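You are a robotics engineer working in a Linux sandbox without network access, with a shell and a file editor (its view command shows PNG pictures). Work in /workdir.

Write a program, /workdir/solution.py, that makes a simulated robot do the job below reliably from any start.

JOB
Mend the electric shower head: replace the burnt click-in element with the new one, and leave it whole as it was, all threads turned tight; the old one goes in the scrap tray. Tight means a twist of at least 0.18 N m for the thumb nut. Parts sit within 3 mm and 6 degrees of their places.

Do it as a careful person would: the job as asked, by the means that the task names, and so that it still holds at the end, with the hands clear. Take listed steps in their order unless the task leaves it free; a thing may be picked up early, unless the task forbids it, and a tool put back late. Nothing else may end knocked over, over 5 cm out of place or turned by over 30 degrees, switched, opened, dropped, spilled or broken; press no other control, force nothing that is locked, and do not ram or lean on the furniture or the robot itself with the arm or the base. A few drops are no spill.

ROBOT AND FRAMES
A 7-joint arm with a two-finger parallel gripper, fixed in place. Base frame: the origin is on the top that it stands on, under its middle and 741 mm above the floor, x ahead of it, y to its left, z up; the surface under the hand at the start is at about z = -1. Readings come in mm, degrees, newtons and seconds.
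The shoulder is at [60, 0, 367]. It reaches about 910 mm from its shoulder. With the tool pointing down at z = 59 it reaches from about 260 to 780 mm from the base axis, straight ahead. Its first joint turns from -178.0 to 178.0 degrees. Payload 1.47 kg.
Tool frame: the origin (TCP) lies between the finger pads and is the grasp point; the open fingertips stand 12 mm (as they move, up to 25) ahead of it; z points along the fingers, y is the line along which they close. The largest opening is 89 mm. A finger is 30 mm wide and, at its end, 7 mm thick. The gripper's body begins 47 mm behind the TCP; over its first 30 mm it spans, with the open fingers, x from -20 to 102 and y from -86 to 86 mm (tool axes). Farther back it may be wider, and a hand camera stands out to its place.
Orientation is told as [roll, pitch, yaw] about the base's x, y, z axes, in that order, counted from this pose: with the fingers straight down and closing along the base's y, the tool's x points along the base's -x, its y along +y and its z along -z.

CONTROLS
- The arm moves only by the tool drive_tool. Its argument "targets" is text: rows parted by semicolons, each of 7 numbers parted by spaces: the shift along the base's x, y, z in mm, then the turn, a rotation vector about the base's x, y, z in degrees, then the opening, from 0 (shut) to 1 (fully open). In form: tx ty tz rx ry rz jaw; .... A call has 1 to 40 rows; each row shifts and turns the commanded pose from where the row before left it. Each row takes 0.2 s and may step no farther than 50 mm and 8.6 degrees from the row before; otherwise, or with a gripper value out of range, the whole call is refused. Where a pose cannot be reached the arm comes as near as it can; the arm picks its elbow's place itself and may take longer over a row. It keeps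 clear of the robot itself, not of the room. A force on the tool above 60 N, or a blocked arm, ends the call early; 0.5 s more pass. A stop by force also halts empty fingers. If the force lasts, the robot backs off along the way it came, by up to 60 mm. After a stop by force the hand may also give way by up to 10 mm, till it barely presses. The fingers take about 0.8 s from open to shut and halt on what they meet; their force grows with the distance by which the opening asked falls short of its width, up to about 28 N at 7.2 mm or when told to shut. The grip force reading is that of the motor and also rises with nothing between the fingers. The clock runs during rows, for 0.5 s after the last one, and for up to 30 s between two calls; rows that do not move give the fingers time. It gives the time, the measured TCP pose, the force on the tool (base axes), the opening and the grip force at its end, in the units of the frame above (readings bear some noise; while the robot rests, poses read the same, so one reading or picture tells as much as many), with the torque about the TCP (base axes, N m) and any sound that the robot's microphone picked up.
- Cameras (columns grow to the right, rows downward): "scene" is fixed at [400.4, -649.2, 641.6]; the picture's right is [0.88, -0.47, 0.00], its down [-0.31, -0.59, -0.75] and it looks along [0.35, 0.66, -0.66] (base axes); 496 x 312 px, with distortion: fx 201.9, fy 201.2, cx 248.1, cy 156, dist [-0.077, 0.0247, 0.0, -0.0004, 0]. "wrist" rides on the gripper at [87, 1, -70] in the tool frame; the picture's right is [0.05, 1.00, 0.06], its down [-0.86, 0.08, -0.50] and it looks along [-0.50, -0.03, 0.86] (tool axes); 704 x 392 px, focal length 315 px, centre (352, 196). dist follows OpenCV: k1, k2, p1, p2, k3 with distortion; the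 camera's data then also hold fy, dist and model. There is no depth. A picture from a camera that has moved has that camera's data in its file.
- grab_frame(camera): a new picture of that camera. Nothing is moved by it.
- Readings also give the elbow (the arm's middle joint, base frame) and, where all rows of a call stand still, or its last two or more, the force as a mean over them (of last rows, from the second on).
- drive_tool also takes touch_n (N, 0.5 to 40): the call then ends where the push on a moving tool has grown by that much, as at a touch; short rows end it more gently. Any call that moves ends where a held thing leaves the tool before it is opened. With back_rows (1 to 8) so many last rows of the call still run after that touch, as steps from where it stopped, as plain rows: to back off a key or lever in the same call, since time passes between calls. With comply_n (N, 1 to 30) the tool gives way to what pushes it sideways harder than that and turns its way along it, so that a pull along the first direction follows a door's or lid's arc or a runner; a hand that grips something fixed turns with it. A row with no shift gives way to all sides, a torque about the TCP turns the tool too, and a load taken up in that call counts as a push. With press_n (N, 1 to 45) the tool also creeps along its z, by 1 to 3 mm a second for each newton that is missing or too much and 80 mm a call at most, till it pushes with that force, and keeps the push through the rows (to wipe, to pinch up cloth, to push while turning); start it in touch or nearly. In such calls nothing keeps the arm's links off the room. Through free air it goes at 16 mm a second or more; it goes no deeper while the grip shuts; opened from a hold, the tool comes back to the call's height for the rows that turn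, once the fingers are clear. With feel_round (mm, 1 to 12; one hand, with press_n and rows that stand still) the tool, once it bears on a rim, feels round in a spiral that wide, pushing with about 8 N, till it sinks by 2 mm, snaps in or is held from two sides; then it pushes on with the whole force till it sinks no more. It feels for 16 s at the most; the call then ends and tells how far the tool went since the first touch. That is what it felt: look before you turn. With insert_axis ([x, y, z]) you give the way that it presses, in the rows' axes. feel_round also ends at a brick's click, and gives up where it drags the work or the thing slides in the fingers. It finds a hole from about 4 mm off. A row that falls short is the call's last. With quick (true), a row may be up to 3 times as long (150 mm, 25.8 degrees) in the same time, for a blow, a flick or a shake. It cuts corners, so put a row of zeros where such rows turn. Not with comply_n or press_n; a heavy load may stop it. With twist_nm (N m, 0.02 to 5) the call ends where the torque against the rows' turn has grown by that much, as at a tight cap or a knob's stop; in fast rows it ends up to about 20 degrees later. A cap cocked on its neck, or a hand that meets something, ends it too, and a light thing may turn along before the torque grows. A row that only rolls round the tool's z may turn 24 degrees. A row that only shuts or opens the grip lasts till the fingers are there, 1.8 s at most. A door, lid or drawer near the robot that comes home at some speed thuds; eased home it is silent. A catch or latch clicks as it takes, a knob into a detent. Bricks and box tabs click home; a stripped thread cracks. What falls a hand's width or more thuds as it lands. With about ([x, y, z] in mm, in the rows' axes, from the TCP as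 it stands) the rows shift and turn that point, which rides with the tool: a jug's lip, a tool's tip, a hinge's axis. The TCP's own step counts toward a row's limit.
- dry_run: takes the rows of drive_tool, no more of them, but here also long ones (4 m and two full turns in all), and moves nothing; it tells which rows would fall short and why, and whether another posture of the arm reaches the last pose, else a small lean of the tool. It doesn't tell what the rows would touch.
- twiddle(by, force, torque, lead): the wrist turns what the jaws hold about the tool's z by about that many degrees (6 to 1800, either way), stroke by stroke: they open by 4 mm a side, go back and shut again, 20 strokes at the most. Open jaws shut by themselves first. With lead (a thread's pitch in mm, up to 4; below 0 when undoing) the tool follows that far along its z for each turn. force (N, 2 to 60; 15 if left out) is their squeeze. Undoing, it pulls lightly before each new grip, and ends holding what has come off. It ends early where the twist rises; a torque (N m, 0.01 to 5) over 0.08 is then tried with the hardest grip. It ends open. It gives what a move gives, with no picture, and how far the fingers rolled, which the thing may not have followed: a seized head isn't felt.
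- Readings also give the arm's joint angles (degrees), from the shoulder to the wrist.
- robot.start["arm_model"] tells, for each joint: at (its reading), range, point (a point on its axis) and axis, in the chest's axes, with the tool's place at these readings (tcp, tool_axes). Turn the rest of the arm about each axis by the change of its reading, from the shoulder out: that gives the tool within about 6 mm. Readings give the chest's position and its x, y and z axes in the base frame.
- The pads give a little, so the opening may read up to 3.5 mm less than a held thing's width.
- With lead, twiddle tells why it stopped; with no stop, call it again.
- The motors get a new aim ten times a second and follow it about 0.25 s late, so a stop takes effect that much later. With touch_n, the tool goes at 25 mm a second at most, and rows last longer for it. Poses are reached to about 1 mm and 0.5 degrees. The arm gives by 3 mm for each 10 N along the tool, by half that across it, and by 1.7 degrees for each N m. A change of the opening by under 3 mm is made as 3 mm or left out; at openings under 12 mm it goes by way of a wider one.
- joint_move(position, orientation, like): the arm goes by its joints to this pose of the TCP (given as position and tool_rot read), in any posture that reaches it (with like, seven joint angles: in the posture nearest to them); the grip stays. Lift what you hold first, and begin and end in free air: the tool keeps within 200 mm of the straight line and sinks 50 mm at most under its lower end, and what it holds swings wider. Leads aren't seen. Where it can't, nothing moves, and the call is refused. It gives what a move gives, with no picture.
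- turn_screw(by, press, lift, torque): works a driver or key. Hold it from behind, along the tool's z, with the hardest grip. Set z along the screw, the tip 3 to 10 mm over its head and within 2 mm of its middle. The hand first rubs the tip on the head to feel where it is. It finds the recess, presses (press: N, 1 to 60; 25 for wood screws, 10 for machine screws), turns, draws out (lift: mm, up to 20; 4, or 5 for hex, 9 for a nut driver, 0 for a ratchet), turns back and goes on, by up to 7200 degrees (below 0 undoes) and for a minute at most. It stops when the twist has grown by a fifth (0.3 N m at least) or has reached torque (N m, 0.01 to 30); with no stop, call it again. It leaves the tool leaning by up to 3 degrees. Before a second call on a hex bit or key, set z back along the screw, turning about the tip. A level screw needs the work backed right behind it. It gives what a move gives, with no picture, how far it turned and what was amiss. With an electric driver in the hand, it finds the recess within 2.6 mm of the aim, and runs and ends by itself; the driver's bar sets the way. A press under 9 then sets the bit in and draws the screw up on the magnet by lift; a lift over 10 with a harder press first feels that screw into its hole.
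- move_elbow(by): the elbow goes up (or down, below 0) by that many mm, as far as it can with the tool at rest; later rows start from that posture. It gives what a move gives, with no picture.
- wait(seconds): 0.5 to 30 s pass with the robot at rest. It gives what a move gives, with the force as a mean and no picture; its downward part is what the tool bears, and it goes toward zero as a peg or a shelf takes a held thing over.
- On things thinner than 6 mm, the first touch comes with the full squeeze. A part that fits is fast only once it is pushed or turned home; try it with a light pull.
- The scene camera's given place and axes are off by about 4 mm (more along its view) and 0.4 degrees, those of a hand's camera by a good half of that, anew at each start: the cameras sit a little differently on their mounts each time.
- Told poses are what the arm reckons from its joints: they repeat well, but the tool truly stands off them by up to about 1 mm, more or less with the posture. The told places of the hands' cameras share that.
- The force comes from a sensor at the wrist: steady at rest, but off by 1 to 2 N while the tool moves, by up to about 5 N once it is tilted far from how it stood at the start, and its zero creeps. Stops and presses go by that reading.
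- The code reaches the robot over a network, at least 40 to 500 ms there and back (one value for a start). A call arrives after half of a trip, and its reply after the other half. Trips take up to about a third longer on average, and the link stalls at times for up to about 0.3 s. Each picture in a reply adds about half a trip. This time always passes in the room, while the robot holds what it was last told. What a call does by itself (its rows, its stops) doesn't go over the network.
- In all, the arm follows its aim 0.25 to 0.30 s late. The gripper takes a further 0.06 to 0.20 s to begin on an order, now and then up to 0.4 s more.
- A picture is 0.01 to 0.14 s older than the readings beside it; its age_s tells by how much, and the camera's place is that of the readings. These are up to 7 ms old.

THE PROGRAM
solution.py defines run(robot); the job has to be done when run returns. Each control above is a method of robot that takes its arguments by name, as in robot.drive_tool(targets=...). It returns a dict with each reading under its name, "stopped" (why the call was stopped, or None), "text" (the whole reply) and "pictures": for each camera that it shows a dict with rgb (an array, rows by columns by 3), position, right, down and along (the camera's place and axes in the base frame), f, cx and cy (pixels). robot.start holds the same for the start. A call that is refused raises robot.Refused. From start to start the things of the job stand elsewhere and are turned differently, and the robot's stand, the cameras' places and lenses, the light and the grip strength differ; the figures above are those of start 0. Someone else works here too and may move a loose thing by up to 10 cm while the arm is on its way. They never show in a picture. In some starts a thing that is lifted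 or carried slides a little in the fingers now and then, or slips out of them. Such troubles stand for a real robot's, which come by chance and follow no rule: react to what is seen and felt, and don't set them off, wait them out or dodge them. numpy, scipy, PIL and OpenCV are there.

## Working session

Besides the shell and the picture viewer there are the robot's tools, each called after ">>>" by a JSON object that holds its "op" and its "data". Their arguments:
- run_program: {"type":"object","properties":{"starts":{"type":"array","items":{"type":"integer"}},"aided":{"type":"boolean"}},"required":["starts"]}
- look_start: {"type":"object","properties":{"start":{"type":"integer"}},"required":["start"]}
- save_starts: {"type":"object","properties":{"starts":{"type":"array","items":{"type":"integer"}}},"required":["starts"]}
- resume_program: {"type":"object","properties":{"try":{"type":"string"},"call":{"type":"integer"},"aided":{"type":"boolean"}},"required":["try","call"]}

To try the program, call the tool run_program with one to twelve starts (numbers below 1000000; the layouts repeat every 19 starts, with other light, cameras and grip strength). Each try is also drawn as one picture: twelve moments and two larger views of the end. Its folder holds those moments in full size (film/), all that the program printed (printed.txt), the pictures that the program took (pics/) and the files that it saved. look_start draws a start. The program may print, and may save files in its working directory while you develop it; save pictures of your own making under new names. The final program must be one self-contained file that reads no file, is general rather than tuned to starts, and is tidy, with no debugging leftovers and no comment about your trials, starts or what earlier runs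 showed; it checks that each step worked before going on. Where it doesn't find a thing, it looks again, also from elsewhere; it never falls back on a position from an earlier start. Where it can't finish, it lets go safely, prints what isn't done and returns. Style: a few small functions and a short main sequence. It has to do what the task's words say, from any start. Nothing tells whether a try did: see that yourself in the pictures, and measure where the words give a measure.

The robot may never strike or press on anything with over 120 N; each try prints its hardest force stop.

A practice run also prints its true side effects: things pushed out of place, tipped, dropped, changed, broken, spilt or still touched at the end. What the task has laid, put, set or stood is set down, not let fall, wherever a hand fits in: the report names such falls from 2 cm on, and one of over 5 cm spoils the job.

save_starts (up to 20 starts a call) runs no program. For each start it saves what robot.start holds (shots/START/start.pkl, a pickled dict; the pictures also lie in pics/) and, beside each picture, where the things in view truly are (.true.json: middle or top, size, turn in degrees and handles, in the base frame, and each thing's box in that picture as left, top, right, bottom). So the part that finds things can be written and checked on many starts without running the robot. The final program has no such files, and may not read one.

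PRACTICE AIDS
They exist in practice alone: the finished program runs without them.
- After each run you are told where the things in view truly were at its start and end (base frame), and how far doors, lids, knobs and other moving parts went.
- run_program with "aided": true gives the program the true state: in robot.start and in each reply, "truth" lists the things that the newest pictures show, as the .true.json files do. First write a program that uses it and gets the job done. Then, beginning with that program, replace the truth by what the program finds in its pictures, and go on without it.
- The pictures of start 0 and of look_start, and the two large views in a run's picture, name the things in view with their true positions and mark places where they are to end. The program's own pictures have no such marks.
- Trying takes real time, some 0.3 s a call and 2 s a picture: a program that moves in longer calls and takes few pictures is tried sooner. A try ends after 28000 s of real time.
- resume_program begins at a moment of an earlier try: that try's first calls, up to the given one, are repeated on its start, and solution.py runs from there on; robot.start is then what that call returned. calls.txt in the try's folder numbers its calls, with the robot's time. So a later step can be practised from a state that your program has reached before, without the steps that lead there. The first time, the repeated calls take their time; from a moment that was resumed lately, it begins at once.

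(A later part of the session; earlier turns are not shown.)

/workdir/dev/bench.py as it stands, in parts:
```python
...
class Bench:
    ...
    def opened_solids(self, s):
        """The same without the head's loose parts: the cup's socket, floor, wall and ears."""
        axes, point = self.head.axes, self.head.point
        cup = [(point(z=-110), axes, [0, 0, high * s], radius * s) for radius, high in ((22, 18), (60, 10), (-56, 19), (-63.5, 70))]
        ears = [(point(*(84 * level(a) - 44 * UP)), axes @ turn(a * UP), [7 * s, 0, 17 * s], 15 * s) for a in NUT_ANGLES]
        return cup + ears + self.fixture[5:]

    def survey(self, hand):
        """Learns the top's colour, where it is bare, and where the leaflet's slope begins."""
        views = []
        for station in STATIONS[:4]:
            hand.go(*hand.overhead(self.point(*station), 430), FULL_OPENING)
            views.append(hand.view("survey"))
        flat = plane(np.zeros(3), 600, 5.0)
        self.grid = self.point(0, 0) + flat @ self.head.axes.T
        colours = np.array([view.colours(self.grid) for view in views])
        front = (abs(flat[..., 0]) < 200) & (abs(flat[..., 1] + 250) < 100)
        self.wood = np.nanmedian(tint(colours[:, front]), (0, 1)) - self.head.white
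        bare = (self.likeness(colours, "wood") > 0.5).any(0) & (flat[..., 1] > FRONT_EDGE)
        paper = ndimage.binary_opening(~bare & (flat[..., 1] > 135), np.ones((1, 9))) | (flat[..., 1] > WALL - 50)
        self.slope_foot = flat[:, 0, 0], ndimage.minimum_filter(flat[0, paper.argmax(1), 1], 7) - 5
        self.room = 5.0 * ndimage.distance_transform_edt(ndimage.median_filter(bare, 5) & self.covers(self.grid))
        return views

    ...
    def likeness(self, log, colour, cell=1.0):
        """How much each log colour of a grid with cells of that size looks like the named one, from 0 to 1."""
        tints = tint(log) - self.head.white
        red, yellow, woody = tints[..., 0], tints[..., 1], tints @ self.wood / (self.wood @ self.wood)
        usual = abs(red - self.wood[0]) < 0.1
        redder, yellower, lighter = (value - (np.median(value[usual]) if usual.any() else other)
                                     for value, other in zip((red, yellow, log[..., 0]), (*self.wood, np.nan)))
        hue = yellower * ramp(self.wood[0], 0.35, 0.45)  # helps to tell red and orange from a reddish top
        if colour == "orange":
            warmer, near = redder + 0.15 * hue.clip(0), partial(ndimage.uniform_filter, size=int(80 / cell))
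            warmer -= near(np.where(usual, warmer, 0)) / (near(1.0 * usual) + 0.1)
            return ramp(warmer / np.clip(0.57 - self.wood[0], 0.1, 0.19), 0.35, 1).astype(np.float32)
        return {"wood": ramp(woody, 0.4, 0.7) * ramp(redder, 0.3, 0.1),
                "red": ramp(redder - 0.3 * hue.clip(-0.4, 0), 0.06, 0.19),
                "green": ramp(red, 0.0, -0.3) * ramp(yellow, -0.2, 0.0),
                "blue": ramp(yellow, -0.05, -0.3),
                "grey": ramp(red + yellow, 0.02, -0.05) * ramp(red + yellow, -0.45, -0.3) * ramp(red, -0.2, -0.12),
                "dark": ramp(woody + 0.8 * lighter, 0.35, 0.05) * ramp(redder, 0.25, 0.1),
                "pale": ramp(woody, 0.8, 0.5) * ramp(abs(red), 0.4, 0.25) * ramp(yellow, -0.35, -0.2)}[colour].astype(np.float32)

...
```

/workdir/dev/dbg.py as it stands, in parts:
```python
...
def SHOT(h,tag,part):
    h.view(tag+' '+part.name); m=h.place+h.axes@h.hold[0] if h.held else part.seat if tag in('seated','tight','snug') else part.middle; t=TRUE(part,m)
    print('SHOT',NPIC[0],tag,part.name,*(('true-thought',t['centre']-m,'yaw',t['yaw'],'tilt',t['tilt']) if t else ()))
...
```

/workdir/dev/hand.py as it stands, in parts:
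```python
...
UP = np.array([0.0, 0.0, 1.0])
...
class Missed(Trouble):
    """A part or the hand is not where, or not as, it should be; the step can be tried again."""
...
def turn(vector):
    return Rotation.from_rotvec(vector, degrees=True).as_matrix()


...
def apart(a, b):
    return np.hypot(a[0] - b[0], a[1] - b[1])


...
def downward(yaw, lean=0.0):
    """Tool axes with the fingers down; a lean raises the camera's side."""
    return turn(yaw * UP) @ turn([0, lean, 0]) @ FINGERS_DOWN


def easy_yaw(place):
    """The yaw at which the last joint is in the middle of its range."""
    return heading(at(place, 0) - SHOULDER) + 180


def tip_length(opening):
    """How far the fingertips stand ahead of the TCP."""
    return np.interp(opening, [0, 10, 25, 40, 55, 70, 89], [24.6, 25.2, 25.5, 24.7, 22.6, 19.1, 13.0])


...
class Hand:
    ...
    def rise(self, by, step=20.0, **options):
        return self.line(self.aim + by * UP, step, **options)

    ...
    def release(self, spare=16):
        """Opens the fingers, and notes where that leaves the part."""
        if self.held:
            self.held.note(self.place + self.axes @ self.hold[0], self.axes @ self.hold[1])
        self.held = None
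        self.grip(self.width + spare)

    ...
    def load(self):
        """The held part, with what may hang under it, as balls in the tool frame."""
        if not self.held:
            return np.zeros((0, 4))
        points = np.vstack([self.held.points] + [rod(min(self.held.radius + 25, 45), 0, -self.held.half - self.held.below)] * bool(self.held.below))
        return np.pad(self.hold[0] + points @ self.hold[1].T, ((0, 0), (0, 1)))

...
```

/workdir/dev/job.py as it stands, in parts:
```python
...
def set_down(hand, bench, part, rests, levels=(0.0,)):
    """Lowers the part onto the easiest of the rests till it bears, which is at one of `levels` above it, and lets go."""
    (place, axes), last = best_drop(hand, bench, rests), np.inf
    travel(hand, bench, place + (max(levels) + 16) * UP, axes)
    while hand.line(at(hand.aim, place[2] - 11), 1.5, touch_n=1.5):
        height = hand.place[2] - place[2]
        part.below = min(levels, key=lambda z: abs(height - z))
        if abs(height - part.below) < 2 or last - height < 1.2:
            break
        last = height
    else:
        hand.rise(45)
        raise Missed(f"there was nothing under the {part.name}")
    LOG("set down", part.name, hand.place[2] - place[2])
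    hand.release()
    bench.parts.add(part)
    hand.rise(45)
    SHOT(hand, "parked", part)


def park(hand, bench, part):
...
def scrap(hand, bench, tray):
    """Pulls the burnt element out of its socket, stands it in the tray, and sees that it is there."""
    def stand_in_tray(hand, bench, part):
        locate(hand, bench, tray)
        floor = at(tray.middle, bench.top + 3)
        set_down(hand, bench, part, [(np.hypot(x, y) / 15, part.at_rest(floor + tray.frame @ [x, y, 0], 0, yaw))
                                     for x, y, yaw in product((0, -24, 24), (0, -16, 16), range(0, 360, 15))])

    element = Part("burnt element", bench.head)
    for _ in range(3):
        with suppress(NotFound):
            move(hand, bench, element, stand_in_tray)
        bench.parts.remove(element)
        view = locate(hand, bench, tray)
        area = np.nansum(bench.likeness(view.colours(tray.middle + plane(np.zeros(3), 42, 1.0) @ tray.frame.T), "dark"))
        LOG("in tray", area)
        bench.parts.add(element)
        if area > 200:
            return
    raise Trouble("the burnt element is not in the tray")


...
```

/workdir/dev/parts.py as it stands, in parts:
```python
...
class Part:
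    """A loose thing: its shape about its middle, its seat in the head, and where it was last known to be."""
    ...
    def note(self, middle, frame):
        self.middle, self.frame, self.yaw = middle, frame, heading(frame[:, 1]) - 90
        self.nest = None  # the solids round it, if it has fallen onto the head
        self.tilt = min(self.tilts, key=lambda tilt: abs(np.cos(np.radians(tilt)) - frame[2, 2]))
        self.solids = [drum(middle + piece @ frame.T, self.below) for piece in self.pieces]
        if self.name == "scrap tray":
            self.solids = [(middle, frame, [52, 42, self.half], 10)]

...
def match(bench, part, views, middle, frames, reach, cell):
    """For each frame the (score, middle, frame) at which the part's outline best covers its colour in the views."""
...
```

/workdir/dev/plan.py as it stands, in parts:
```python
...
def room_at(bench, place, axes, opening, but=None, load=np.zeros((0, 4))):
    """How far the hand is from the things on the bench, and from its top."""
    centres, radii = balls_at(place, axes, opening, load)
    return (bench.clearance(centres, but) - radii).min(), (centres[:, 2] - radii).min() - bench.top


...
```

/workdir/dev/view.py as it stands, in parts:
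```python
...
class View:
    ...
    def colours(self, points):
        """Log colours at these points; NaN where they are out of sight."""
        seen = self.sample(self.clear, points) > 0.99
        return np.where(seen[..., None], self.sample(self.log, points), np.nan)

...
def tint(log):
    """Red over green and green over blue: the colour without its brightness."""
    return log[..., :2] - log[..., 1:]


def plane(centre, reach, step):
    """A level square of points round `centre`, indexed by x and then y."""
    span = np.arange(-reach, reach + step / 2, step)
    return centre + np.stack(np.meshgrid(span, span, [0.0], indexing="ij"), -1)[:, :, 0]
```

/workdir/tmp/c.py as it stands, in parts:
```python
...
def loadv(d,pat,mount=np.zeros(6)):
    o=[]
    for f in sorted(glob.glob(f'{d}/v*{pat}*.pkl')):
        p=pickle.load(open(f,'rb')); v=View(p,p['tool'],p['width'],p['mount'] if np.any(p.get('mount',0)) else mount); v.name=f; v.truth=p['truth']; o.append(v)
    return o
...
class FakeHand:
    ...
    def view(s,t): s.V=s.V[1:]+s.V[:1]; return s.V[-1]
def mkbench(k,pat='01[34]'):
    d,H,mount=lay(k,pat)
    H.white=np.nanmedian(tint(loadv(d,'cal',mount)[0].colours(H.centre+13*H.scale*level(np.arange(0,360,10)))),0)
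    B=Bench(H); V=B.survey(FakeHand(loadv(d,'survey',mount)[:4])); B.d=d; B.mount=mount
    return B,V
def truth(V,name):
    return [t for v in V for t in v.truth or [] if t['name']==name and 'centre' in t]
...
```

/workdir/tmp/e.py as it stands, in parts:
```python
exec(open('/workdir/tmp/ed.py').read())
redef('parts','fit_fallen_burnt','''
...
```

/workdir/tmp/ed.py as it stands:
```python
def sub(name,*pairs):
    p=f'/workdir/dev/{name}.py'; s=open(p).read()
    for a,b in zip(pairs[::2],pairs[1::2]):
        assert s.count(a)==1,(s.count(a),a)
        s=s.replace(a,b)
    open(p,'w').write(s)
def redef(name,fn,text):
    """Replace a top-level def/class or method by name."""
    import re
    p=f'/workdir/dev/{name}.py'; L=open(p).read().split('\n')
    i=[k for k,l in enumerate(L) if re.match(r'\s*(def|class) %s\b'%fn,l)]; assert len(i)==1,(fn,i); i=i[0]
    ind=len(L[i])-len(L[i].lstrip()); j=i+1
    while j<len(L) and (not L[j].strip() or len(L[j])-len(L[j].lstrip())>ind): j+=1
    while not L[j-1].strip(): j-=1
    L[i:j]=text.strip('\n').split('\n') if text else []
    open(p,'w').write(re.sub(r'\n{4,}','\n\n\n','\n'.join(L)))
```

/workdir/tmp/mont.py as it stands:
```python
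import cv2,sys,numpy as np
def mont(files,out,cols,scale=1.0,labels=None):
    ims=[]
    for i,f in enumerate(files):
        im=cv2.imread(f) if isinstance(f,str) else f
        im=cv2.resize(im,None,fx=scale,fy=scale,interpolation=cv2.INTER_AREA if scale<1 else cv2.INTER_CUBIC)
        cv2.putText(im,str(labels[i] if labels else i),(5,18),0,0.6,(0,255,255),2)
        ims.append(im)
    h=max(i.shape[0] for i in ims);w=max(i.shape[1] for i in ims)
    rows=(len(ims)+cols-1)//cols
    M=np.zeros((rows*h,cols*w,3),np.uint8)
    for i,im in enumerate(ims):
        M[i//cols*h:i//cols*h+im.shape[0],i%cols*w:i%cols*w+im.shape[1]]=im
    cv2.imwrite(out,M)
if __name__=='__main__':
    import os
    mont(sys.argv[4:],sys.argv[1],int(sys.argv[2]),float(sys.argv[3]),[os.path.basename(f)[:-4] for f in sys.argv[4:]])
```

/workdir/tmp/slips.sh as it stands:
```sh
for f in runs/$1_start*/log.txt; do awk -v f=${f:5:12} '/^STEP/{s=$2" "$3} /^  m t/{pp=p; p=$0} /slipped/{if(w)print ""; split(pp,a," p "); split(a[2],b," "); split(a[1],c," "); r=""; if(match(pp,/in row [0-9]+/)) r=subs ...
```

```bash
cd /workdir && awk '/STEP out strainer/{f=1} f' runs/061_start181/log.txt | cut -c1-170 | sed 's/ j [-0-9 ]*/ /' | head -58 | tail -42
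```

```text
  m t 598.5 n 4  p 578.6 117.5 142.2 d 0.2 -0.0 0.1 tw 1 ln 0 F 0.2 -0.2 -0.1 Tz 0.01 w 36.6 
  m t 600.1 n 4  p 574.2 136.1 141.7 d 0.3 0.1 -0.4 tw -1 ln 0 F 0.4 -0.6 -0.2 Tz 0.01 w 36.6 
  m t 601.7 n 4  p 578.8 117.4 142.4 d 0.4 -0.1 0.3 tw 1 ln 0 F 0.1 0.2 -0.1 Tz 0.0 w 36.6 
knocks 9 7.59
  m t 602.9 n 2  p 576.3 126.4 141.9 d 0.1 -0.3 -0.2 tw 0 ln 0 F 0.6 -0.5 -0.2 Tz 0.01 w 36.6 
  m t 604.2 n 3 touch=30 p 576.7 127.1 152.2 d 0.5 0.4 0.6 tw -0 ln 0 F 0.1 -0.2 -0.3 Tz 0.01 w 36.6 
drop cost strainer 3.73
  m t 607.9 n 35  p 524.2 23.7 185.7 d 0.0 0.0 0.0 tw -1 ln 0 F 0.4 -0.2 0.0 Tz 0.02 w 0.7 stopped in row 12: the held thing left the tool; the comma
  m t 609.1 n 1  p 524.4 23.6 185.7 d 0.2 -0.1 0.0 tw -1 ln 0 F 0.3 -0.1 0.2 Tz 0.01 w 16.6 
Trying again: the part slipped out of the fingers
  m t 612.5 n 0 JUMP=0.7/0 p 592.5 158.0 218.3 d 0.3 -0.3 0.4 tw -113 ln 8 F 0.2 -0.3 0.2 Tz 0.01 w 16.6 
  m t 614.3 n 1  p 592.4 157.9 218.1 d 0.2 -0.5 0.3 tw -113 ln 8 F 0.1 -0.3 0.1 Tz 0.01 w 88.8 
  m t 617.8 n 0 JUMP=0.4/0 p 541.3 131.1 218.0 d 0.2 0.2 0.2 tw -1 ln 8 F 0.6 -0.2 0.0 Tz 0.02 w 88.8 
  m t 621.5 n 0 JUMP=0.4/0 p 584.7 92.3 217.7 d 0.3 0.1 -0.1 tw 114 ln 8 F 0.5 0.0 0.1 Tz 0.02 w 88.8 
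SEEN 33 strainer 0.85 [491.38  10.4    2.77] tilt 45 way -144 from last 35.3 err [-27.62 -19.6   -7.23] yaw -63.0 tilt 170
  m t 627.5 n 0 JUMP=0.8/13 p 453.5 33.1 147.0 d -0.6 0.2 -0.1 tw -2 ln 26 F -0.2 -0.5 0.3 Tz 0.03 w 88.8 
  m t 628.5 n 1  p 454.5 33.1 117.6 d 0.3 0.2 0.5 tw -2 ln 26 F 0.1 -0.1 0.4 Tz 0.02 w 88.8 
rough 0.93 [518.64  31.79   6.45]
  m t 630.0 n 1  p 453.9 32.9 147.1 d -0.4 -0.0 -0.1 tw -2 ln 26 F 0.1 -0.2 0.2 Tz 0.02 w 88.8 
  m t 632.0 n 0 JUMP=1.2/1 p 520.8 12.4 155.8 d 0.9 -0.3 0.0 tw -23 ln 9 F 0.2 -0.1 -0.3 Tz 0.01 w 88.8 
  m t 633.8 n 0 JUMP=0.7/0 p 584.3 -14.4 164.8 d 0.3 0.1 0.4 tw -44 ln 25 F 0.3 0.0 -0.4 Tz 0.03 w 88.8 
fits {0: 0.902}
SEEN 35 strainer 0.90 [515.95  32.79   6.45] tilt 0 way 0 from last 12.1 err [-3.05  2.79 -3.55] yaw -63.0 tilt 170
grip cost strainer inf
shove cost 7.42 0.49
  m t 637.9 n 0 JUMP=0.3/2 p 443.7 34.1 133.4 d 0.1 -0.1 -0.1 tw -31 ln 36 F 0.6 0.0 -0.2 Tz 0.06 w 88.8 
  m t 639.2 n 2  p 443.8 33.7 63.8 d 0.2 -0.5 0.2 tw -31 ln 36 F 0.6 -0.1 0.1 Tz 0.07 w 0.0 
  m t 640.2 n 1  p 443.4 34.3 63.5 d -0.2 0.2 -0.1 tw -31 ln 36 F 0.4 0.1 0.0 Tz 0.04 w 0.0 
  m t 642.9 n 10 touch=4 p 454.1 58.0 27.0 d 0.5 -0.6 -0.1 tw -34 ln 36 F 0.5 -0.1 0.2 Tz 0.05 w 0.0 
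  m t 651.7 n 40 touch=5 p 601.1 -41.9 26.4 d -0.0 0.9 -0.7 tw -21 ln 36 F 0.4 0.3 -0.1 Tz 0.05 w 0.0 
  m t 654.3 n 9  p 453.7 60.4 26.3 d 0.1 1.8 -0.8 tw -34 ln 36 F 0.5 -0.1 0.0 Tz 0.06 w 0.0 
  m t 655.7 n 3  p 443.9 36.1 63.2 d 0.3 1.9 -0.4 tw -31 ln 36 F 0.7 0.2 -0.1 Tz 0.06 w 0.0 
Trying again: there was no room to grip the strainer
  m t 658.3 n 0 JUMP=0.3/0 p 566.8 -59.8 131.7 d 0.0 -0.2 -0.2 tw 52 ln 10 F 0.3 0.0 -0.2 Tz 0.03 w 0.0 
  m t 659.9 n 1  p 567.0 -59.9 131.8 d 0.2 -0.3 -0.1 tw 52 ln 10 F 0.5 -0.1 -0.2 Tz 0.02 w 88.8 
rough 0.91 [662.92 -44.47   6.45]
  m t 661.4 n 1  p 566.3 -59.6 151.7 d -0.5 0.0 -0.2 tw 52 ln 10 F 0.3 -0.4 0.0 Tz 0.02 w 88.8 
  m t 663.6 n 0 JUMP=0.6/2 p 628.3 -29.0 151.5 d 0.3 0.1 -0.3 tw -1 ln 10 F 0.2 0.0 0.1 Tz 0.02 w 88.8 
  m t 664.7 n 1  p 627.5 -29.7 132.0 d -0.4 -0.6 0.1 tw -1 ln 10 F -0.2 -0.2 0.1 Tz 0.01 w 88.8 
  m t 667.5 n 0 JUMP=0.6/1 p 665.2 -88.7 129.4 d 0.3 0.0 -0.4 tw -96 ln 25 F 0.6 -0.1 -0.1 Tz 0.05 w 88.8 
fits {0: 0.882}
SEEN 38 strainer 0.88 [661.23 -37.09   6.45] tilt 0 way 0 from last 60.4 err [-0.77  5.91  0.45] yaw -61.0 tilt 180
```

```bash
cd /workdir && awk '/STEP click/{f=1} f' runs/061_start176/log.txt | cut -c1-190 | sed 's/ j [-0-9 ]*/ /; s/ d [-0-9. ]*tw/ tw/' | awk '/SHOT.*over new/{g=1} g' | head -62 | grep -v JUMP
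```

```text
SHOT 47 over new element true-thought [-0.65  1.17  0.39] yaw 96.0 tilt 0
  m t 686.2 n 17 touch=2 p 522.5 -22.9 75.2 tw -105 ln 0 F -0.2 -0.3 0.5 Tz -0.04 w 23.1 TOUCH 15 
  m t 690.6 n 17 press=5,twist=0.05 p 522.1 -21.9 75.5 tw -84 ln 0 F -0.3 0.1 5.0 Tz -0.03 w 23.1 
  m t 697.0 n 17 press=5,twist=0.05 p 521.6 -21.9 75.5 tw -63 ln 0 F 0.0 -0.2 4.0 Tz -0.05 w 23.1 
  m t 701.0 n 17 press=5,twist=0.05 p 521.9 -21.8 75.5 tw -42 ln 0 F 0.4 0.0 4.0 Tz -0.06 w 23.1 
  m t 704.3 n 17 press=5,twist=0.05 p 521.5 -22.7 69.3 tw -28 ln 0 F 0.1 -0.1 0.9 Tz -0.04 w 23.1 TWIST 14 
  m t 705.2 n 1  p 522.4 -22.7 69.1 tw -28 ln 0 F -0.9 0.1 4.5 Tz -0.04 w 23.1 
  m t 706.0 n 1  p 522.6 -22.6 69.0 tw -28 ln 0 F -3.8 -0.4 11.5 Tz -0.06 w 23.1 
  m t 706.8 n 1  p 522.5 -22.7 68.9 tw -28 ln 0 F -4.1 0.6 13.4 Tz -0.06 w 23.1 
  m t 707.6 n 1  p 522.5 -22.6 68.8 tw -28 ln 0 F -4.5 0.0 16.7 Tz -0.06 w 23.1 
  m t 708.5 n 1  p 521.9 -22.9 67.9 tw -28 ln 0 F -6.8 0.2 21.7 Tz -0.02 w 23.1 snap
  m t 709.3 n 1  p 521.8 -22.9 67.9 tw -28 ln 0 F 2.2 -0.9 4.5 Tz 0.02 w 23.1 
  m t 710.1 n 1  p 521.8 -22.9 67.9 tw -28 ln 0 F 3.1 -0.1 0.3 Tz 0.02 w 23.1 
  m t 711.3 n 1  p 519.7 -22.7 67.0 tw -28 ln 0 F -0.1 0.0 0.4 Tz -0.04 w 38.8 
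  m t 712.7 n 3  p 519.1 -22.5 111.8 tw -28 ln 0 F -0.2 -0.3 0.2 Tz -0.04 w 38.8 
SHOT 48 seated new element true-thought [-0.73  1.3   0.83] yaw 171.0 tilt 0
STEP back spacer 712.7
  m t 714.0 n 2  p 519.2 -22.5 157.9 tw -28 ln 0 F 0.0 -0.3 0.1 Tz -0.04 w 38.8 
  m t 716.7 n 3  p 460.3 -330.3 68.4 tw -1 ln 10 F -0.4 -0.4 0.2 Tz -0.02 w 88.4 
SEEN 49 spacer 0.99 [ 475.33 -359.38   -3.7 ] tilt 0 way 0 from last 0.8 err [-0.67 -0.38  0.3 ] yaw -45.0 tilt 0
grip cost spacer 0.65
  m t 719.4 n 1  p 475.6 -359.6 63.6 tw 15 ln 0 F -0.1 -0.1 0.1 Tz -0.04 w 56.4 
SEEN 50 spacer 0.99 [ 475.33 -359.38   -3.7 ] tilt 0 way 0 from last 0.0 err [-0.67 -0.38  0.3 ] yaw -45.0 tilt 0
  m t 722.1 n 10 touch=4 p 475.6 -359.5 18.7 tw 15 ln 0 F 0.0 -0.3 0.2 Tz -0.04 w 56.4 
  m t 723.9 n 1  p 475.7 -359.5 18.7 tw 15 ln 0 F 0.0 -0.2 0.4 Tz -0.04 w 35.7 
  m t 725.6 n 5  p 475.2 -358.9 63.3 tw 15 ln 0 F 0.0 -0.3 0.3 Tz -0.04 w 35.7 
  m t 732.6 n 31  p 522.6 -22.0 121.6 tw 11 ln 0 F 0.0 -0.1 0.4 Tz -0.04 w 35.7 
SHOT 51 over spacer true-thought [-0.22  1.05 -0.2 ] yaw -12.0 tilt 0
  m t 734.3 n 5 touch=4 p 522.0 -21.8 106.9 tw 11 ln 0 F -0.1 -0.2 0.1 Tz -0.04 w 35.7 
  m t 736.6 n 11 touch=4,compl=1.5 p 522.2 -22.0 95.0 tw 11 ln 0 F -0.4 -0.2 1.0 Tz -0.03 w 35.7 TOUCH 9: 
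seated spacer 0.3
  m t 737.4 n 1  p 522.3 -22.0 95.0 tw 11 ln 0 F -2.6 0.0 5.2 Tz -0.03 w 35.7 
  m t 738.3 n 1  p 522.3 -22.0 95.0 tw 11 ln 0 F -2.5 -0.1 5.2 Tz -0.03 w 35.7 
  m t 739.1 n 1  p 522.1 -21.8 95.0 tw 11 ln 0 F 0.4 -1.0 2.4 Tz -0.02 w 35.7 
  m t 740.3 n 1  p 521.8 -22.1 94.4 tw 11 ln 0 F 0.0 -0.2 0.4 Tz -0.04 w 51.7 
  m t 741.5 n 3  p 521.2 -22.1 139.3 tw 10 ln 0 F 0.1 -0.1 0.4 Tz -0.04 w 51.7 
SHOT 52 seated spacer true-thought [  5.27 -34.7  -38.3 ] yaw -151.0 tilt 166
STEP back chamber 741.5
  m t 742.5 n 1  p 521.7 -22.3 153.4 tw 11 ln 0 F 0.0 -0.3 0.0 Tz -0.04 w 51.7 
  m t 745.3 n 2  p 685.1 -83.1 113.4 tw -1 ln 10 F -0.3 -0.3 0.3 Tz -0.03 w 88.4 
SEEN 53 chamber 0.99 [ 709.74 -100.36   26.47] tilt 0 way 0 from last 0.0 err [ 0.74 -1.36  0.47] yaw -27.0 tilt 0
grip cost chamber 0.4
  m t 748.2 n 1  p 709.6 -100.8 102.8 tw -0 ln 0 F 0.1 0.1 0.4 Tz -0.05 w 72.4 
SEEN 54 chamber 1.00 [ 709.74 -100.36   26.47] tilt 0 way 0 from last 0.0 err [ 0.74 -1.36  0.47] yaw -27.0 tilt 0
  m t 751.0 n 10 touch=4 p 710.1 -100.5 57.9 tw -0 ln 0 F 0.2 -0.4 0.3 Tz -0.04 w 72.4 
  m t 752.7 n 1  p 710.1 -100.5 57.6 tw -0 ln 0 F 0.0 -0.4 0.4 Tz -0.03 w 52.4 
  m t 754.4 n 5  p 709.7 -100.5 102.7 tw -0 ln 0 F 0.1 0.0 -0.5 Tz -0.04 w 52.4 
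  m t 758.9 n 19  p 521.9 -22.5 165.0 tw -48 ln 0 F -0.2 -0.4 -0.2 Tz -0.04 w 52.4 
SHOT 55 over chamber true-thought [-0.77  1.26  0.13] yaw -68.0 tilt 0
  m t 760.8 n 6 touch=4 p 522.2 -22.7 150.2 tw -47 ln 0 F -0.1 -0.1 -0.3 Tz -0.04 w 52.4 
  m t 766.0 n 34 touch=4,compl=1.5 p 522.8 -23.0 108.2 tw -47 ln 0 F 0.3 0.0 0.6 Tz -0.03 w 52.4 TOUCH 24 
  m t 783.2 n 2 press=8,feel_=4 p 519.8 -24.3 103.2 tw -50 ln 1 F 0.7 -0.2 5.5 Tz -0.01 w 51.7 
seated chamber 12.85
  m t 787.5 n 18 touch=30 p 517.5 -25.1 170.5 tw -50 ln 0 F -0.2 -0.2 -0.3 Tz -0.04 w 51.7 
Trying again: the chamber does not sit right
drop cost chamber 2.2
  m t 792.6 n 21  p 612.2 -225.0 71.7 tw -2 ln 1 F 0.1 0.0 -0.3 Tz -0.04 w 51.7 
  m t 795.5 n 17 touch=1.5 p 613.0 -225.5 59.2 tw -2 ln 1 F 0.2 -0.1 0.5 Tz -0.04 w 51.7 TOUCH 11 
```

```bash
cd /workdir && grep -h "^seated spacer" runs/0{53,54,59,60,61}_*/log.txt | awk '{print $NF}' | sort -n | tr '\n' ' '; echo; grep -h "seated spacer true" runs/0{39,40,41,45,53,54,59,60,61}_*/log.txt | awk '{print $NF}' | sort -n | uniq -c; python - <<'E'
import pickle,glob,cv2,numpy as np
ims=[]
for n in (48,50,51,52):
    im=pickle.load(open(glob.glob(f'/workdir/runs/061_start176/v{n:03d}*')[0],'rb'))['rgb'][:,:,::-1]
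    ims.append(im[60:340,180:520])
cv2.imwrite('/workdir/tmp/o.png',np.vstack([np.hstack(ims[:2]),np.hstack(ims[2:])]))
E
```

```text
0.09 0.14 0.3 0.31 0.33 0.33 0.34 0.37 0.44 0.45 0.54 0.58 0.58 0.58 0.64 0.64 0.65 0.68 0.69 0.7 0.7 0.76 0.76 0.77 0.84 0.86 0.89 0.91 0.92 0.94 0.96 0.98 1.0 1.02 1.07 1.08 1.09 1.1 1.11 1.15 1.21 1.23 1.26 1.26 1.31 1.32 1.34 1.35 1.37 1.44 1.48 1.67 
     89 0
      1 166
```

View /workdir/tmp/o.png

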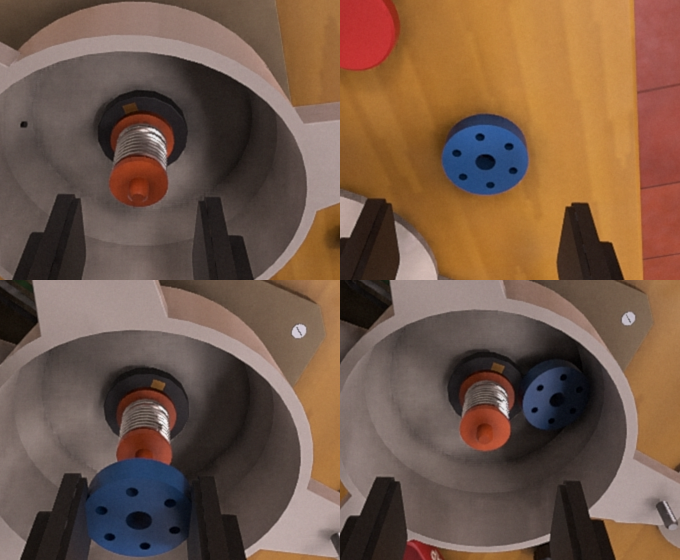

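```bash
cd /workdir && for r in 039 040 041 045 053 054 059 060 061; do bash tmp/slips.sh $r; done | sed 's/ t[0-9.]* row.* at / /; s/SEEN [0-9]* //; s/way [-0-9]* //; s/_start/:/' | while read l; do d=$(echo $l | cut -d' ' -f1 | sed 's/:/_start/'); echo "$l $(grep -c mended runs/$d/log.txt)"; done | cut -c1-130
```

```text
039:22/ stand 74.5 62.7 -528.6 48.7 -> new element 0.67  tilt 94 from last 93.6 true 95 1
039:32/ stand 72.0 512.4 105.5 61.8 -> new element 0.82  tilt 94 from last 6.5 true 95 0
039:32/ back thumb t820.3  n11 twist=0.12,press=3 at 579.1 438.7 130.5 -> thumb nut 0.75  tilt 90 from last 129.2 true 0 0
039:33/ back thumb t1211.2  n11 twist=0.12,press=3 at 545.5 188.0 137.5 -> thumb nut 0.98  tilt 180 from last 39.0 true 180 1
039:35/ out spray 409.4 -207.0 88.6 -> spray plate 0.96  tilt 0 from last 4.2 true 0 1
039:35/ back thumb 556.5 -295.7 74.9 -> thumb nut 0.96  tilt 57 from last 3.1 true 0 1
039:35/ back thumb 568.9 -251.5 75.0 -> thumb nut 0.96  tilt 90 from last 86.4 true 90 1
040:101 out spray t471.8  n16 touch=1.5 at 302.8 -251.6 62.8 -> spray plate 0.99  tilt 0 from last 4.0 true 0 1
040:101 back chamber 347.3 -76.1 187.7 -> chamber 0.98  tilt 0 from last 23.6 true 0 1
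040:103 click 742.4 504.7 -155.3 173.1 -> new element 0.92  tilt 0 from last 26.6 true 0 1
040:107 stand 261.5 533.1 -24.3 63.0 -> new element 0.65  tilt 94 from last 41.6 true 95 1
040:107 out thumb 222.4 341.4 81.0 -> thumb nut 0.42  tilt 57 from last 119.8 true 90 1
040:33/ back thumb 431.9 -53.8 122.3 -> thumb nut 1.00  tilt 0 from last 30.4 true 0 1
040:37/ out chamber 480.8 131.5 229.2 -> scrap tray 0.74  tilt 0 from last 1.2 true 0 1
040:37/ back chamber 602.7 -95.5 108.5 -> chamber 1.00  tilt 90 from last 37.2 true 90 1
041:117 stand 96.1 56.4 -528.0 47.9 -> new element 0.83  tilt 94 from last 24.6 true 94 0
041:117 click 606.1 220.2 -395.1 112.1 -> new element 0.12  tilt 94 from last 151.8 true 110 0
041:118 out thumb 539.1 -24.7 98.9 -> thumb nut 0.96  tilt 180 from last 176.5 true 90 0
041:120 out thumb 589.9 -337.3 45.9 -> thumb nut 0.98  tilt 0 from last 5.8 true 0 1
045:126 back spray 503.7 54.2 163.6 -> spray plate 0.99  tilt 0 from last 12.0 true 0 1
045:126 back spray 504.8 42.2 150.7 -> spray plate 0.98  tilt 0 from last 0.0 true 0 1
045:130 out thumb 418.0 -270.3 51.9 -> thumb nut 1.00  tilt 180 from last 61.8 true 180 1
045:130 back chamber 303.1 229.5 221.4 -> chamber 0.98  tilt 90 from last 85.4 true 90 1
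045:130 back chamber 407.0 -154.3 110.9 -> chamber 0.99  tilt 0 from last 10.4 true 0 1
045:132 out spray 477.4 98.3 217.1 -> spray plate 0.04  tilt 0 from last 160.0 true 6 0
053:137 out strainer 449.5 -258.4 202.9 -> strainer 0.77  tilt 42 from last 79.4 true 98 0
053:143 stand 77.4 822.6 37.6 63.7 -> new element 0.85  tilt 94 from last 32.0 true 95 1
053:144 out thumb t369.1  n19 touch=1.5 at 340.7 269.1 49.5 -> thumb nut 0.99  tilt 57 from last 4.3 true 57 1
054:146 click 596.2 509.0 375.6 121.8 -> new element 0.98  tilt 0 from last 2.1 true 0 1
054:146 back spray 496.3 125.8 96.1 -> spray plate 0.97  tilt 0 from last 1.0 true 0 1
054:150 stand 79.5 461.2 37.5 64.1 -> new element 0.86  tilt 94 from last 65.7 true 95 1
054:150 click 735.4 541.3 197.5 162.6 -> new element 0.86  tilt 90 from last 39.2 true 94 1
054:152 back thumb 560.1 257.1 175.2 -> thumb nut 0.76  tilt 21 from last 121.6 true 0 1
054:154 back restrictor 533.1 187.3 146.6 -> restrictor 0.98  tilt 42 from last 9.8 true 38 1
054:154 back restrictor 539.1 96.7 42.8 -> restrictor 0.99  tilt 180 from last 56.5 true 180 1
059:161 back spray 527.5 87.4 167.1 -> spray plate 1.00  tilt 0 from last 0.3 true 0 1
059:164 stand 77.6 470.8 50.7 42.9 -> new element 0.84  tilt 94 from last 45.9 true 95 1
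059:164 out chamber 473.0 328.1 201.4 -> chamber 0.64  tilt 25 from last 187.4 true 0 1
060:169 stand 115.7 681.8 -44.4 54.9 -> new element 0.87  tilt 94 from last 28.5 true 95 1
061:176 stand 94.0 679.8 -33.0 95.4 -> new element 0.87  tilt 94 from last 9.8 true 95 0
061:176 out chamber 690.5 -90.2 131.8 -> chamber 0.43  tilt 90 from last 134.4 true 90 0
061:176 back chamber 614.5 -226.1 94.6 -> chamber 0.99  tilt 0 from last 4.9 true 0 0
061:176 back chamber 612.7 -222.9 70.1 -> chamber 0.99  tilt 90 from last 61.8 true 90 0
061:181 stand 100.2 696.3 -152.7 64.6 -> new element 0.84  tilt 94 from last 25.0 true 95 0
061:181 out strainer 524.2 23.7 185.7 -> strainer 0.85  tilt 45 from last 35.3 true 170 0
```

```bash
cd /workdir && cat > tmp/t90.py <<'E'
exec(open('/workdir/tmp/c.py').read())
LOG=lambda *a: None
R={}
for run in ('039','040','041','045','053','054','059','060','061'):
  for d in sorted(glob.glob(f'/workdir/runs/{run}_start*')):
    k=int(d.split('start')[1]); B,V=mkbench(k,run)
    for name in ('spacer','strainer','restrictor'):
        P=Part(name,B.head)
        for v in loadv(d,'seated_'+name,B.mount):
            R.setdefault(name,[]).append((round(float(match(B,P,[v],P.seat,[P.frame],3,1.0)[0][0]),2),run,k))
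for n,r in R.items(): print(n,len(r),sorted(r)[:6],np.median([x[0] for x in r]))
E
python tmp/t90.py
cat > tmp/t91.py <<'E'
exec(open('/workdir/tmp/c.py').read())
LOG=lambda *a: None
B,V=mkbench(176,'061'); H=B.head; P=Part('spacer',H)
nest=B.opened_solids(H.scale)+Part('burnt element',H).solids
m=np.array([549.,-46,34]); print(apart(m,H.centre), H.centre)
P.note(m,np.eye(3)); P.nest=nest
res=[]
for tw,lean,aside,tip,spare in product(range(-135,136,15),range(-40,41,5),range(-12,13,3),(2,0,-2),(7,)):
    axes=downward(easy_yaw(m)+tw,lean); place=m+axes@[aside,0,tip-tip_length(38)]
    res.append((room_at(B,place,axes,38+spare,P)[0],tw,lean,aside,tip))
for r in sorted(res)[::-1][:14]: print(np.round(r,1))
E
python tmp/t91.py
```

```text
spacer 90 [(0.06, '061', 176), (0.98, '039', 32), (0.99, '039', 20), (0.99, '039', 22), (0.99, '039', 23), (0.99, '039', 25)] 0.99
strainer 89 [(0.95, '045', 126), (0.95, '054', 146), (0.95, '060', 171), (0.96, '039', 20), (0.96, '039', 22), (0.96, '039', 23)] 0.96
restrictor 89 [(0.28, '040', 107), (0.33, '045', 122), (0.99, '039', 22), (0.99, '039', 30), (0.99, '054', 146), (0.99, '059', 162)] 1.0
36.12962139224865 [521.73 -22.3  124.4 ]
[  1.5 -30.   25.   -6.   -2. ]
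[  1.2 -30.   25.   -6.    0. ]
[  0.6 -30.   20.   -9.   -2. ]
[  0.4 -30.   25.   -3.   -2. ]
[  0.3 -30.   20.   -9.    0. ]
[  0.2 -30.   25.   -6.    2. ]
[  0.2 -30.   20.   -9.    2. ]
[  0. -30.  25.  -3.   0.]
[  0. -30.  25.  -9.   0.]
[  0. -30.  25.  -9.  -2.]
[  0. -30.  25. -12.   0.]
[  0. -30.  25. -12.  -2.]
[  0. -30.  20. -12.   2.]
[  0. -30.  20. -12.   0.]
```

```bash
cd /workdir && grep -h "^in tray" runs/0{45,53,54,59,60,61}_*/log.txt | awk '{print int($NF)}' | sort -n | tr '\n' ' '; cat > tmp/t92.py <<'E'
exec(open('/workdir/tmp/c.py').read())
LOG=lambda *a: None
for run in ('061',):
  for d in sorted(glob.glob(f'/workdir/runs/{run}_start*')):
    k=int(d.split('start')[1]); B,V=mkbench(k,run); o=[]
    for v in V+loadv(d,'look_',B.mount)[:14]:
        t=tint(v.log)-B.head.white; u=abs(t[...,0]-B.wood[0])<0.1; o.append(np.median(v.log[...,0][u]))
    print(k,np.round(o,1))
E
python tmp/t92.py
```

```text
0 354 472 497 521 630 653 667 672 674 674 682 695 704 711 720 733 757 759 782 797 804 813 813 840 845 893 904 919 923 929 947 953 959 960 965 980 981 982 984 989 1016 1035 1035 1071 1083 1119 1201 1204 1204 1255 1266 1333 1363 1376 1386 1418 1456 1499 1788 1862 1991 174 [4.8 5.  5.1 5.2 4.9 4.9 5.3 4.9 5.2 5.  4.9 4.9 5.  4.9 4.8 4.8 5.  5.1]
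176 [5.  5.2 5.1 5.1 5.1 4.9 5.  5.2 5.1 5.2 5.1 5.1 5.  5.2 5.  4.9 5.1 5.2]
177 [4.8 5.  5.  5.  4.8 4.8 5.1 5.  5.1 5.1 5.1 4.8 4.9 4.9 5.  5.  5.  5.1]
178 [5.  5.1 5.1 5.2 5.1 5.  5.  4.9 4.9 5.1 5.1 4.9 4.9 4.9 5.1 5.  5.2 4.9]
179 [4.8 5.  5.  4.9 4.9 4.7 5.  4.9 5.  4.9 4.9 4.9 4.8 5.  4.9 4.9 4.8 4.9]
181 [5.1 5.2 5.2 5.2 5.1 5.  5.  5.  5.1 5.1 5.2 5.1 5.2 5.3 5.1 5.1 5.2 5.2]
182 [4.8 5.  5.  5.  4.9 4.7 5.  5.1 4.9 5.  5.  4.8 4.9 5.  5.  5.  5.  4.9]
183 [5.  5.1 5.2 5.2 4.9 4.9 5.2 5.2 5.3 5.2 5.2 5.  5.  5.1 5.  5.2 5.1 5.2]
185 [5.  5.1 5.1 5.1 5.  5.1 5.2 5.2 5.2 5.2 5.2 5.2 4.9 5.  5.2 5.3 5.1 5.1]
186 [4.9 4.9 5.  4.9 5.  4.9 4.9 5.  5.  4.9 5.  4.9 4.8 4.9 5.  5.  5.  5.1]
187 [5.1 5.3 5.3 5.4 5.  5.2 5.2 5.3 5.1 5.2 5.3 5.2 5.3 5.3 5.2 5.4 5.3]
188 [4.8 5.  4.9 5.  4.8 4.8 5.  4.8 5.  5.  5.  4.9 4.8 4.9 5.  4.9 4.9 5. ]
```

```bash
cd /workdir && python - <<'E'
exec(open('/workdir/tmp/ed.py').read())
sub('bench','''        redder, yellower, lighter = (value - (np.median(value[usual]) if usual.any() else other)
                                     for value, other in zip((red, yellow, log[..., 0]), (*self.wood, np.nan)))
''','''        redder, yellower, lighter = (value - (np.median(value[usual]) if usual.mean() > 0.14 else overall)
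                                     for value, overall in zip((red, yellow, log[..., 0]), (*self.wood, self.light)))
''',
'''        self.wood = np.nanmedian(tint(colours[:, front]), (0, 1)) - self.head.white
''','''        self.wood = np.nanmedian(tint(colours[:, front]), (0, 1)) - self.head.white
        self.light = np.nanmedian(colours[:, front, 0])
''')
sub('job','''    hand.release()
    hand.rise(45)
    SHOT(hand, "seated", part)
''','''    hand.release()
    hand.rise(45)
    SHOT(hand, "seated", part)
    if "pale" not in part.colours and match(bench, part, [hand.view()], part.seat, [part.frame], 8, 1.0)[0][0] < 0.5:
        raise Missed(f"the {part.name} did not stay in its seat")
''')
E
sed -i 's/\[P.frame\],3,1.0/[P.frame],8,1.0/' tmp/t90.py; python tmp/t90.py
cat > tmp/t93.py <<'E'
exec(open('/workdir/tmp/c.py').read())
LOG=lambda *a: None
R={}
for run in ('040','045','053','054','059','060','061'):
  for d in sorted(glob.glob(f'/workdir/runs/{run}_start*')):
    k=int(d.split('start')[1]); B,V=mkbench(k,run); T=Part('scrap tray',B.head)
    vs=[v for v in loadv(d,'look_scrap',B.mount) if truth([v],'scrap tray')]
    if len(vs)<3 or 'mended' not in open(d+'/log.txt').read(): continue
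    for n,v in (('empty',vs[0]),('full',vs[-1])):
        t=truth([v],'scrap tray')[0]; m=np.array(t['centre'],float)
        a=np.nansum(B.likeness(v.colours(m+plane(np.zeros(3),42,1.0)@turn(t['yaw']*UP).T),'dark'))
        R.setdefault(n,[]).append((int(a),k))
print(sorted(R['empty'])[::-1][:16]); print(sorted(R['full'])[:12])
E
python tmp/t93.py
```

```text
spacer 90 [(0.24, '061', 176), (0.98, '039', 32), (0.99, '039', 20), (0.99, '039', 22), (0.99, '039', 23), (0.99, '039', 25)] 0.99
strainer 89 [(0.95, '045', 126), (0.95, '054', 146), (0.95, '060', 171), (0.96, '039', 20), (0.96, '039', 22), (0.96, '039', 23)] 0.96
restrictor 89 [(0.97, '040', 107), (0.97, '045', 122), (0.99, '039', 22), (0.99, '039', 30), (0.99, '039', 32), (0.99, '054', 146)] 1.0
[(1950, 106), (1097, 138), (623, 154), (565, 100), (523, 169), (395, 101), (393, 167), (391, 37), (350, 103), (320, 182), (301, 163), (237, 178), (217, 129), (216, 126), (210, 185), (198, 171)]
[(801, 104), (815, 161), (824, 170), (845, 131), (866, 150), (876, 32), (886, 108), (901, 177), (926, 153), (937, 162), (949, 188), (955, 183)]
```

```bash
cd /workdir && cat > tmp/t93.py <<'E'
exec(open('/workdir/tmp/c.py').read())
LOG=lambda *a: None
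D=[]
for run in ('039','040','041','045','053','054','059','060','061'):
  for d in sorted(glob.glob(f'/workdir/runs/{run}_start*')):
    k=int(d.split('start')[1]); B,V=mkbench(k,run); T=Part('scrap tray',B.head)
    vs=[v for v in loadv(d,'look_scrap',B.mount) if truth([v],'scrap tray')]
    if len(vs)<3 or 'mended' not in open(d+'/log.txt').read(): continue
    for n,v in (('empty',vs[0]),('full',vs[-1])):
        t=truth([v],'scrap tray')[0]; m=np.array(t['centre'],float)
        D.append((n,k,v.colours(m+plane(np.zeros(3),42,1.0)@turn(t['yaw']*UP).T),B.head.white,B.light))
pickle.dump(D,open('tmp/tray.pkl','wb'))
E
python tmp/t93.py; cat > tmp/t94.py <<'E'
exec(open('/workdir/tmp/c.py').read())
D=pickle.load(open('tmp/tray.pkl','rb'))
for a,b in product((0.15,0.25,0.35),(0,0.4,0.8)):
    R={}
    for n,k,c,w,l in D:
        red=tint(c)[...,0]-w[0]
        R.setdefault(n,[]).append(int(np.sum((red<a)&(c[...,0]<l-b))))
    print(a,b,sorted(R['empty'])[::-1][:6],sorted(R['full'])[:6])
E
python tmp/t94.py
```

```text
0.15 0 [0, 0, 0, 0, 0, 0] [388, 403, 434, 451, 484, 531]
0.15 0.4 [0, 0, 0, 0, 0, 0] [388, 403, 434, 451, 484, 531]
0.15 0.8 [0, 0, 0, 0, 0, 0] [356, 358, 388, 403, 451, 484]
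0.25 0 [1, 1, 0, 0, 0, 0] [712, 742, 745, 748, 753, 762]
0.25 0.4 [1, 1, 0, 0, 0, 0] [712, 742, 745, 748, 753, 762]
0.25 0.8 [1, 0, 0, 0, 0, 0] [434, 666, 712, 716, 722, 724]
0.35 0 [77, 66, 39, 38, 19, 18] [762, 788, 793, 802, 809, 824]
0.35 0.4 [66, 40, 39, 31, 19, 15] [762, 787, 793, 802, 809, 824]
0.35 0.8 [23, 18, 10, 9, 6, 3] [459, 689, 752, 753, 757, 760]
```

```bash
cd /workdir && python - <<'E'
exec(open('/workdir/tmp/ed.py').read())
sub('job','''        area = np.nansum(bench.likeness(view.colours(tray.middle + plane(np.zeros(3), 42, 1.0) @ tray.frame.T), "dark"))
        LOG("in tray", area)
        bench.parts.add(element)
        if area > 200:
''','''        inside = tint(view.colours(tray.middle + plane(np.zeros(3), 42, 1.0) @ tray.frame.T)) - bench.head.white
        LOG("in tray", np.sum(inside[..., 0] < 0.25))
        bench.parts.add(element)
        if np.sum(inside[..., 0] < 0.25) > 200:  # mm² that are not red
''')
E
cat dev/e9.py; grep -n "742.5\|741.5" runs/061_start176/calls.txt | cut -c1-100
```

```text
RNG=np.random.default_rng(int(_time.time()*1000)%100000)
def scrap(hand,bench,tray):
    old=Part("burnt element",bench.head); new=[p for p in bench.parts if p.name=="new element"][0]
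    for part in (old,new,new,old,new,old):
        n=[0]
        def put(hand,bench,part):
            n[0]+=1
            if n[0]>1: return park(hand,bench,part)
            axes=downward(easy_yaw(part.seat)); home=part.seat-axes@hand.hold[0]
            off=UP*RNG.uniform(9,70) if RNG.random()<0.35 else level(RNG.uniform(0,360))*RNG.uniform(3,40)+90*UP
            travel(hand,bench,home+off,axes); hand.release(8); print('EMULATED SLIP',part.name,'r %.0f z %.0f'%(apart(off,(0,0)),off[2])); hand.robot.wait(seconds=1.5)
            raise Missed('emulated slip')
        STEP('drop',hand); move(hand,bench,part,put)
    raise KeyError('until')
380:380 741.5 s drive_tool
382:382 742.5 s drive_tool
```

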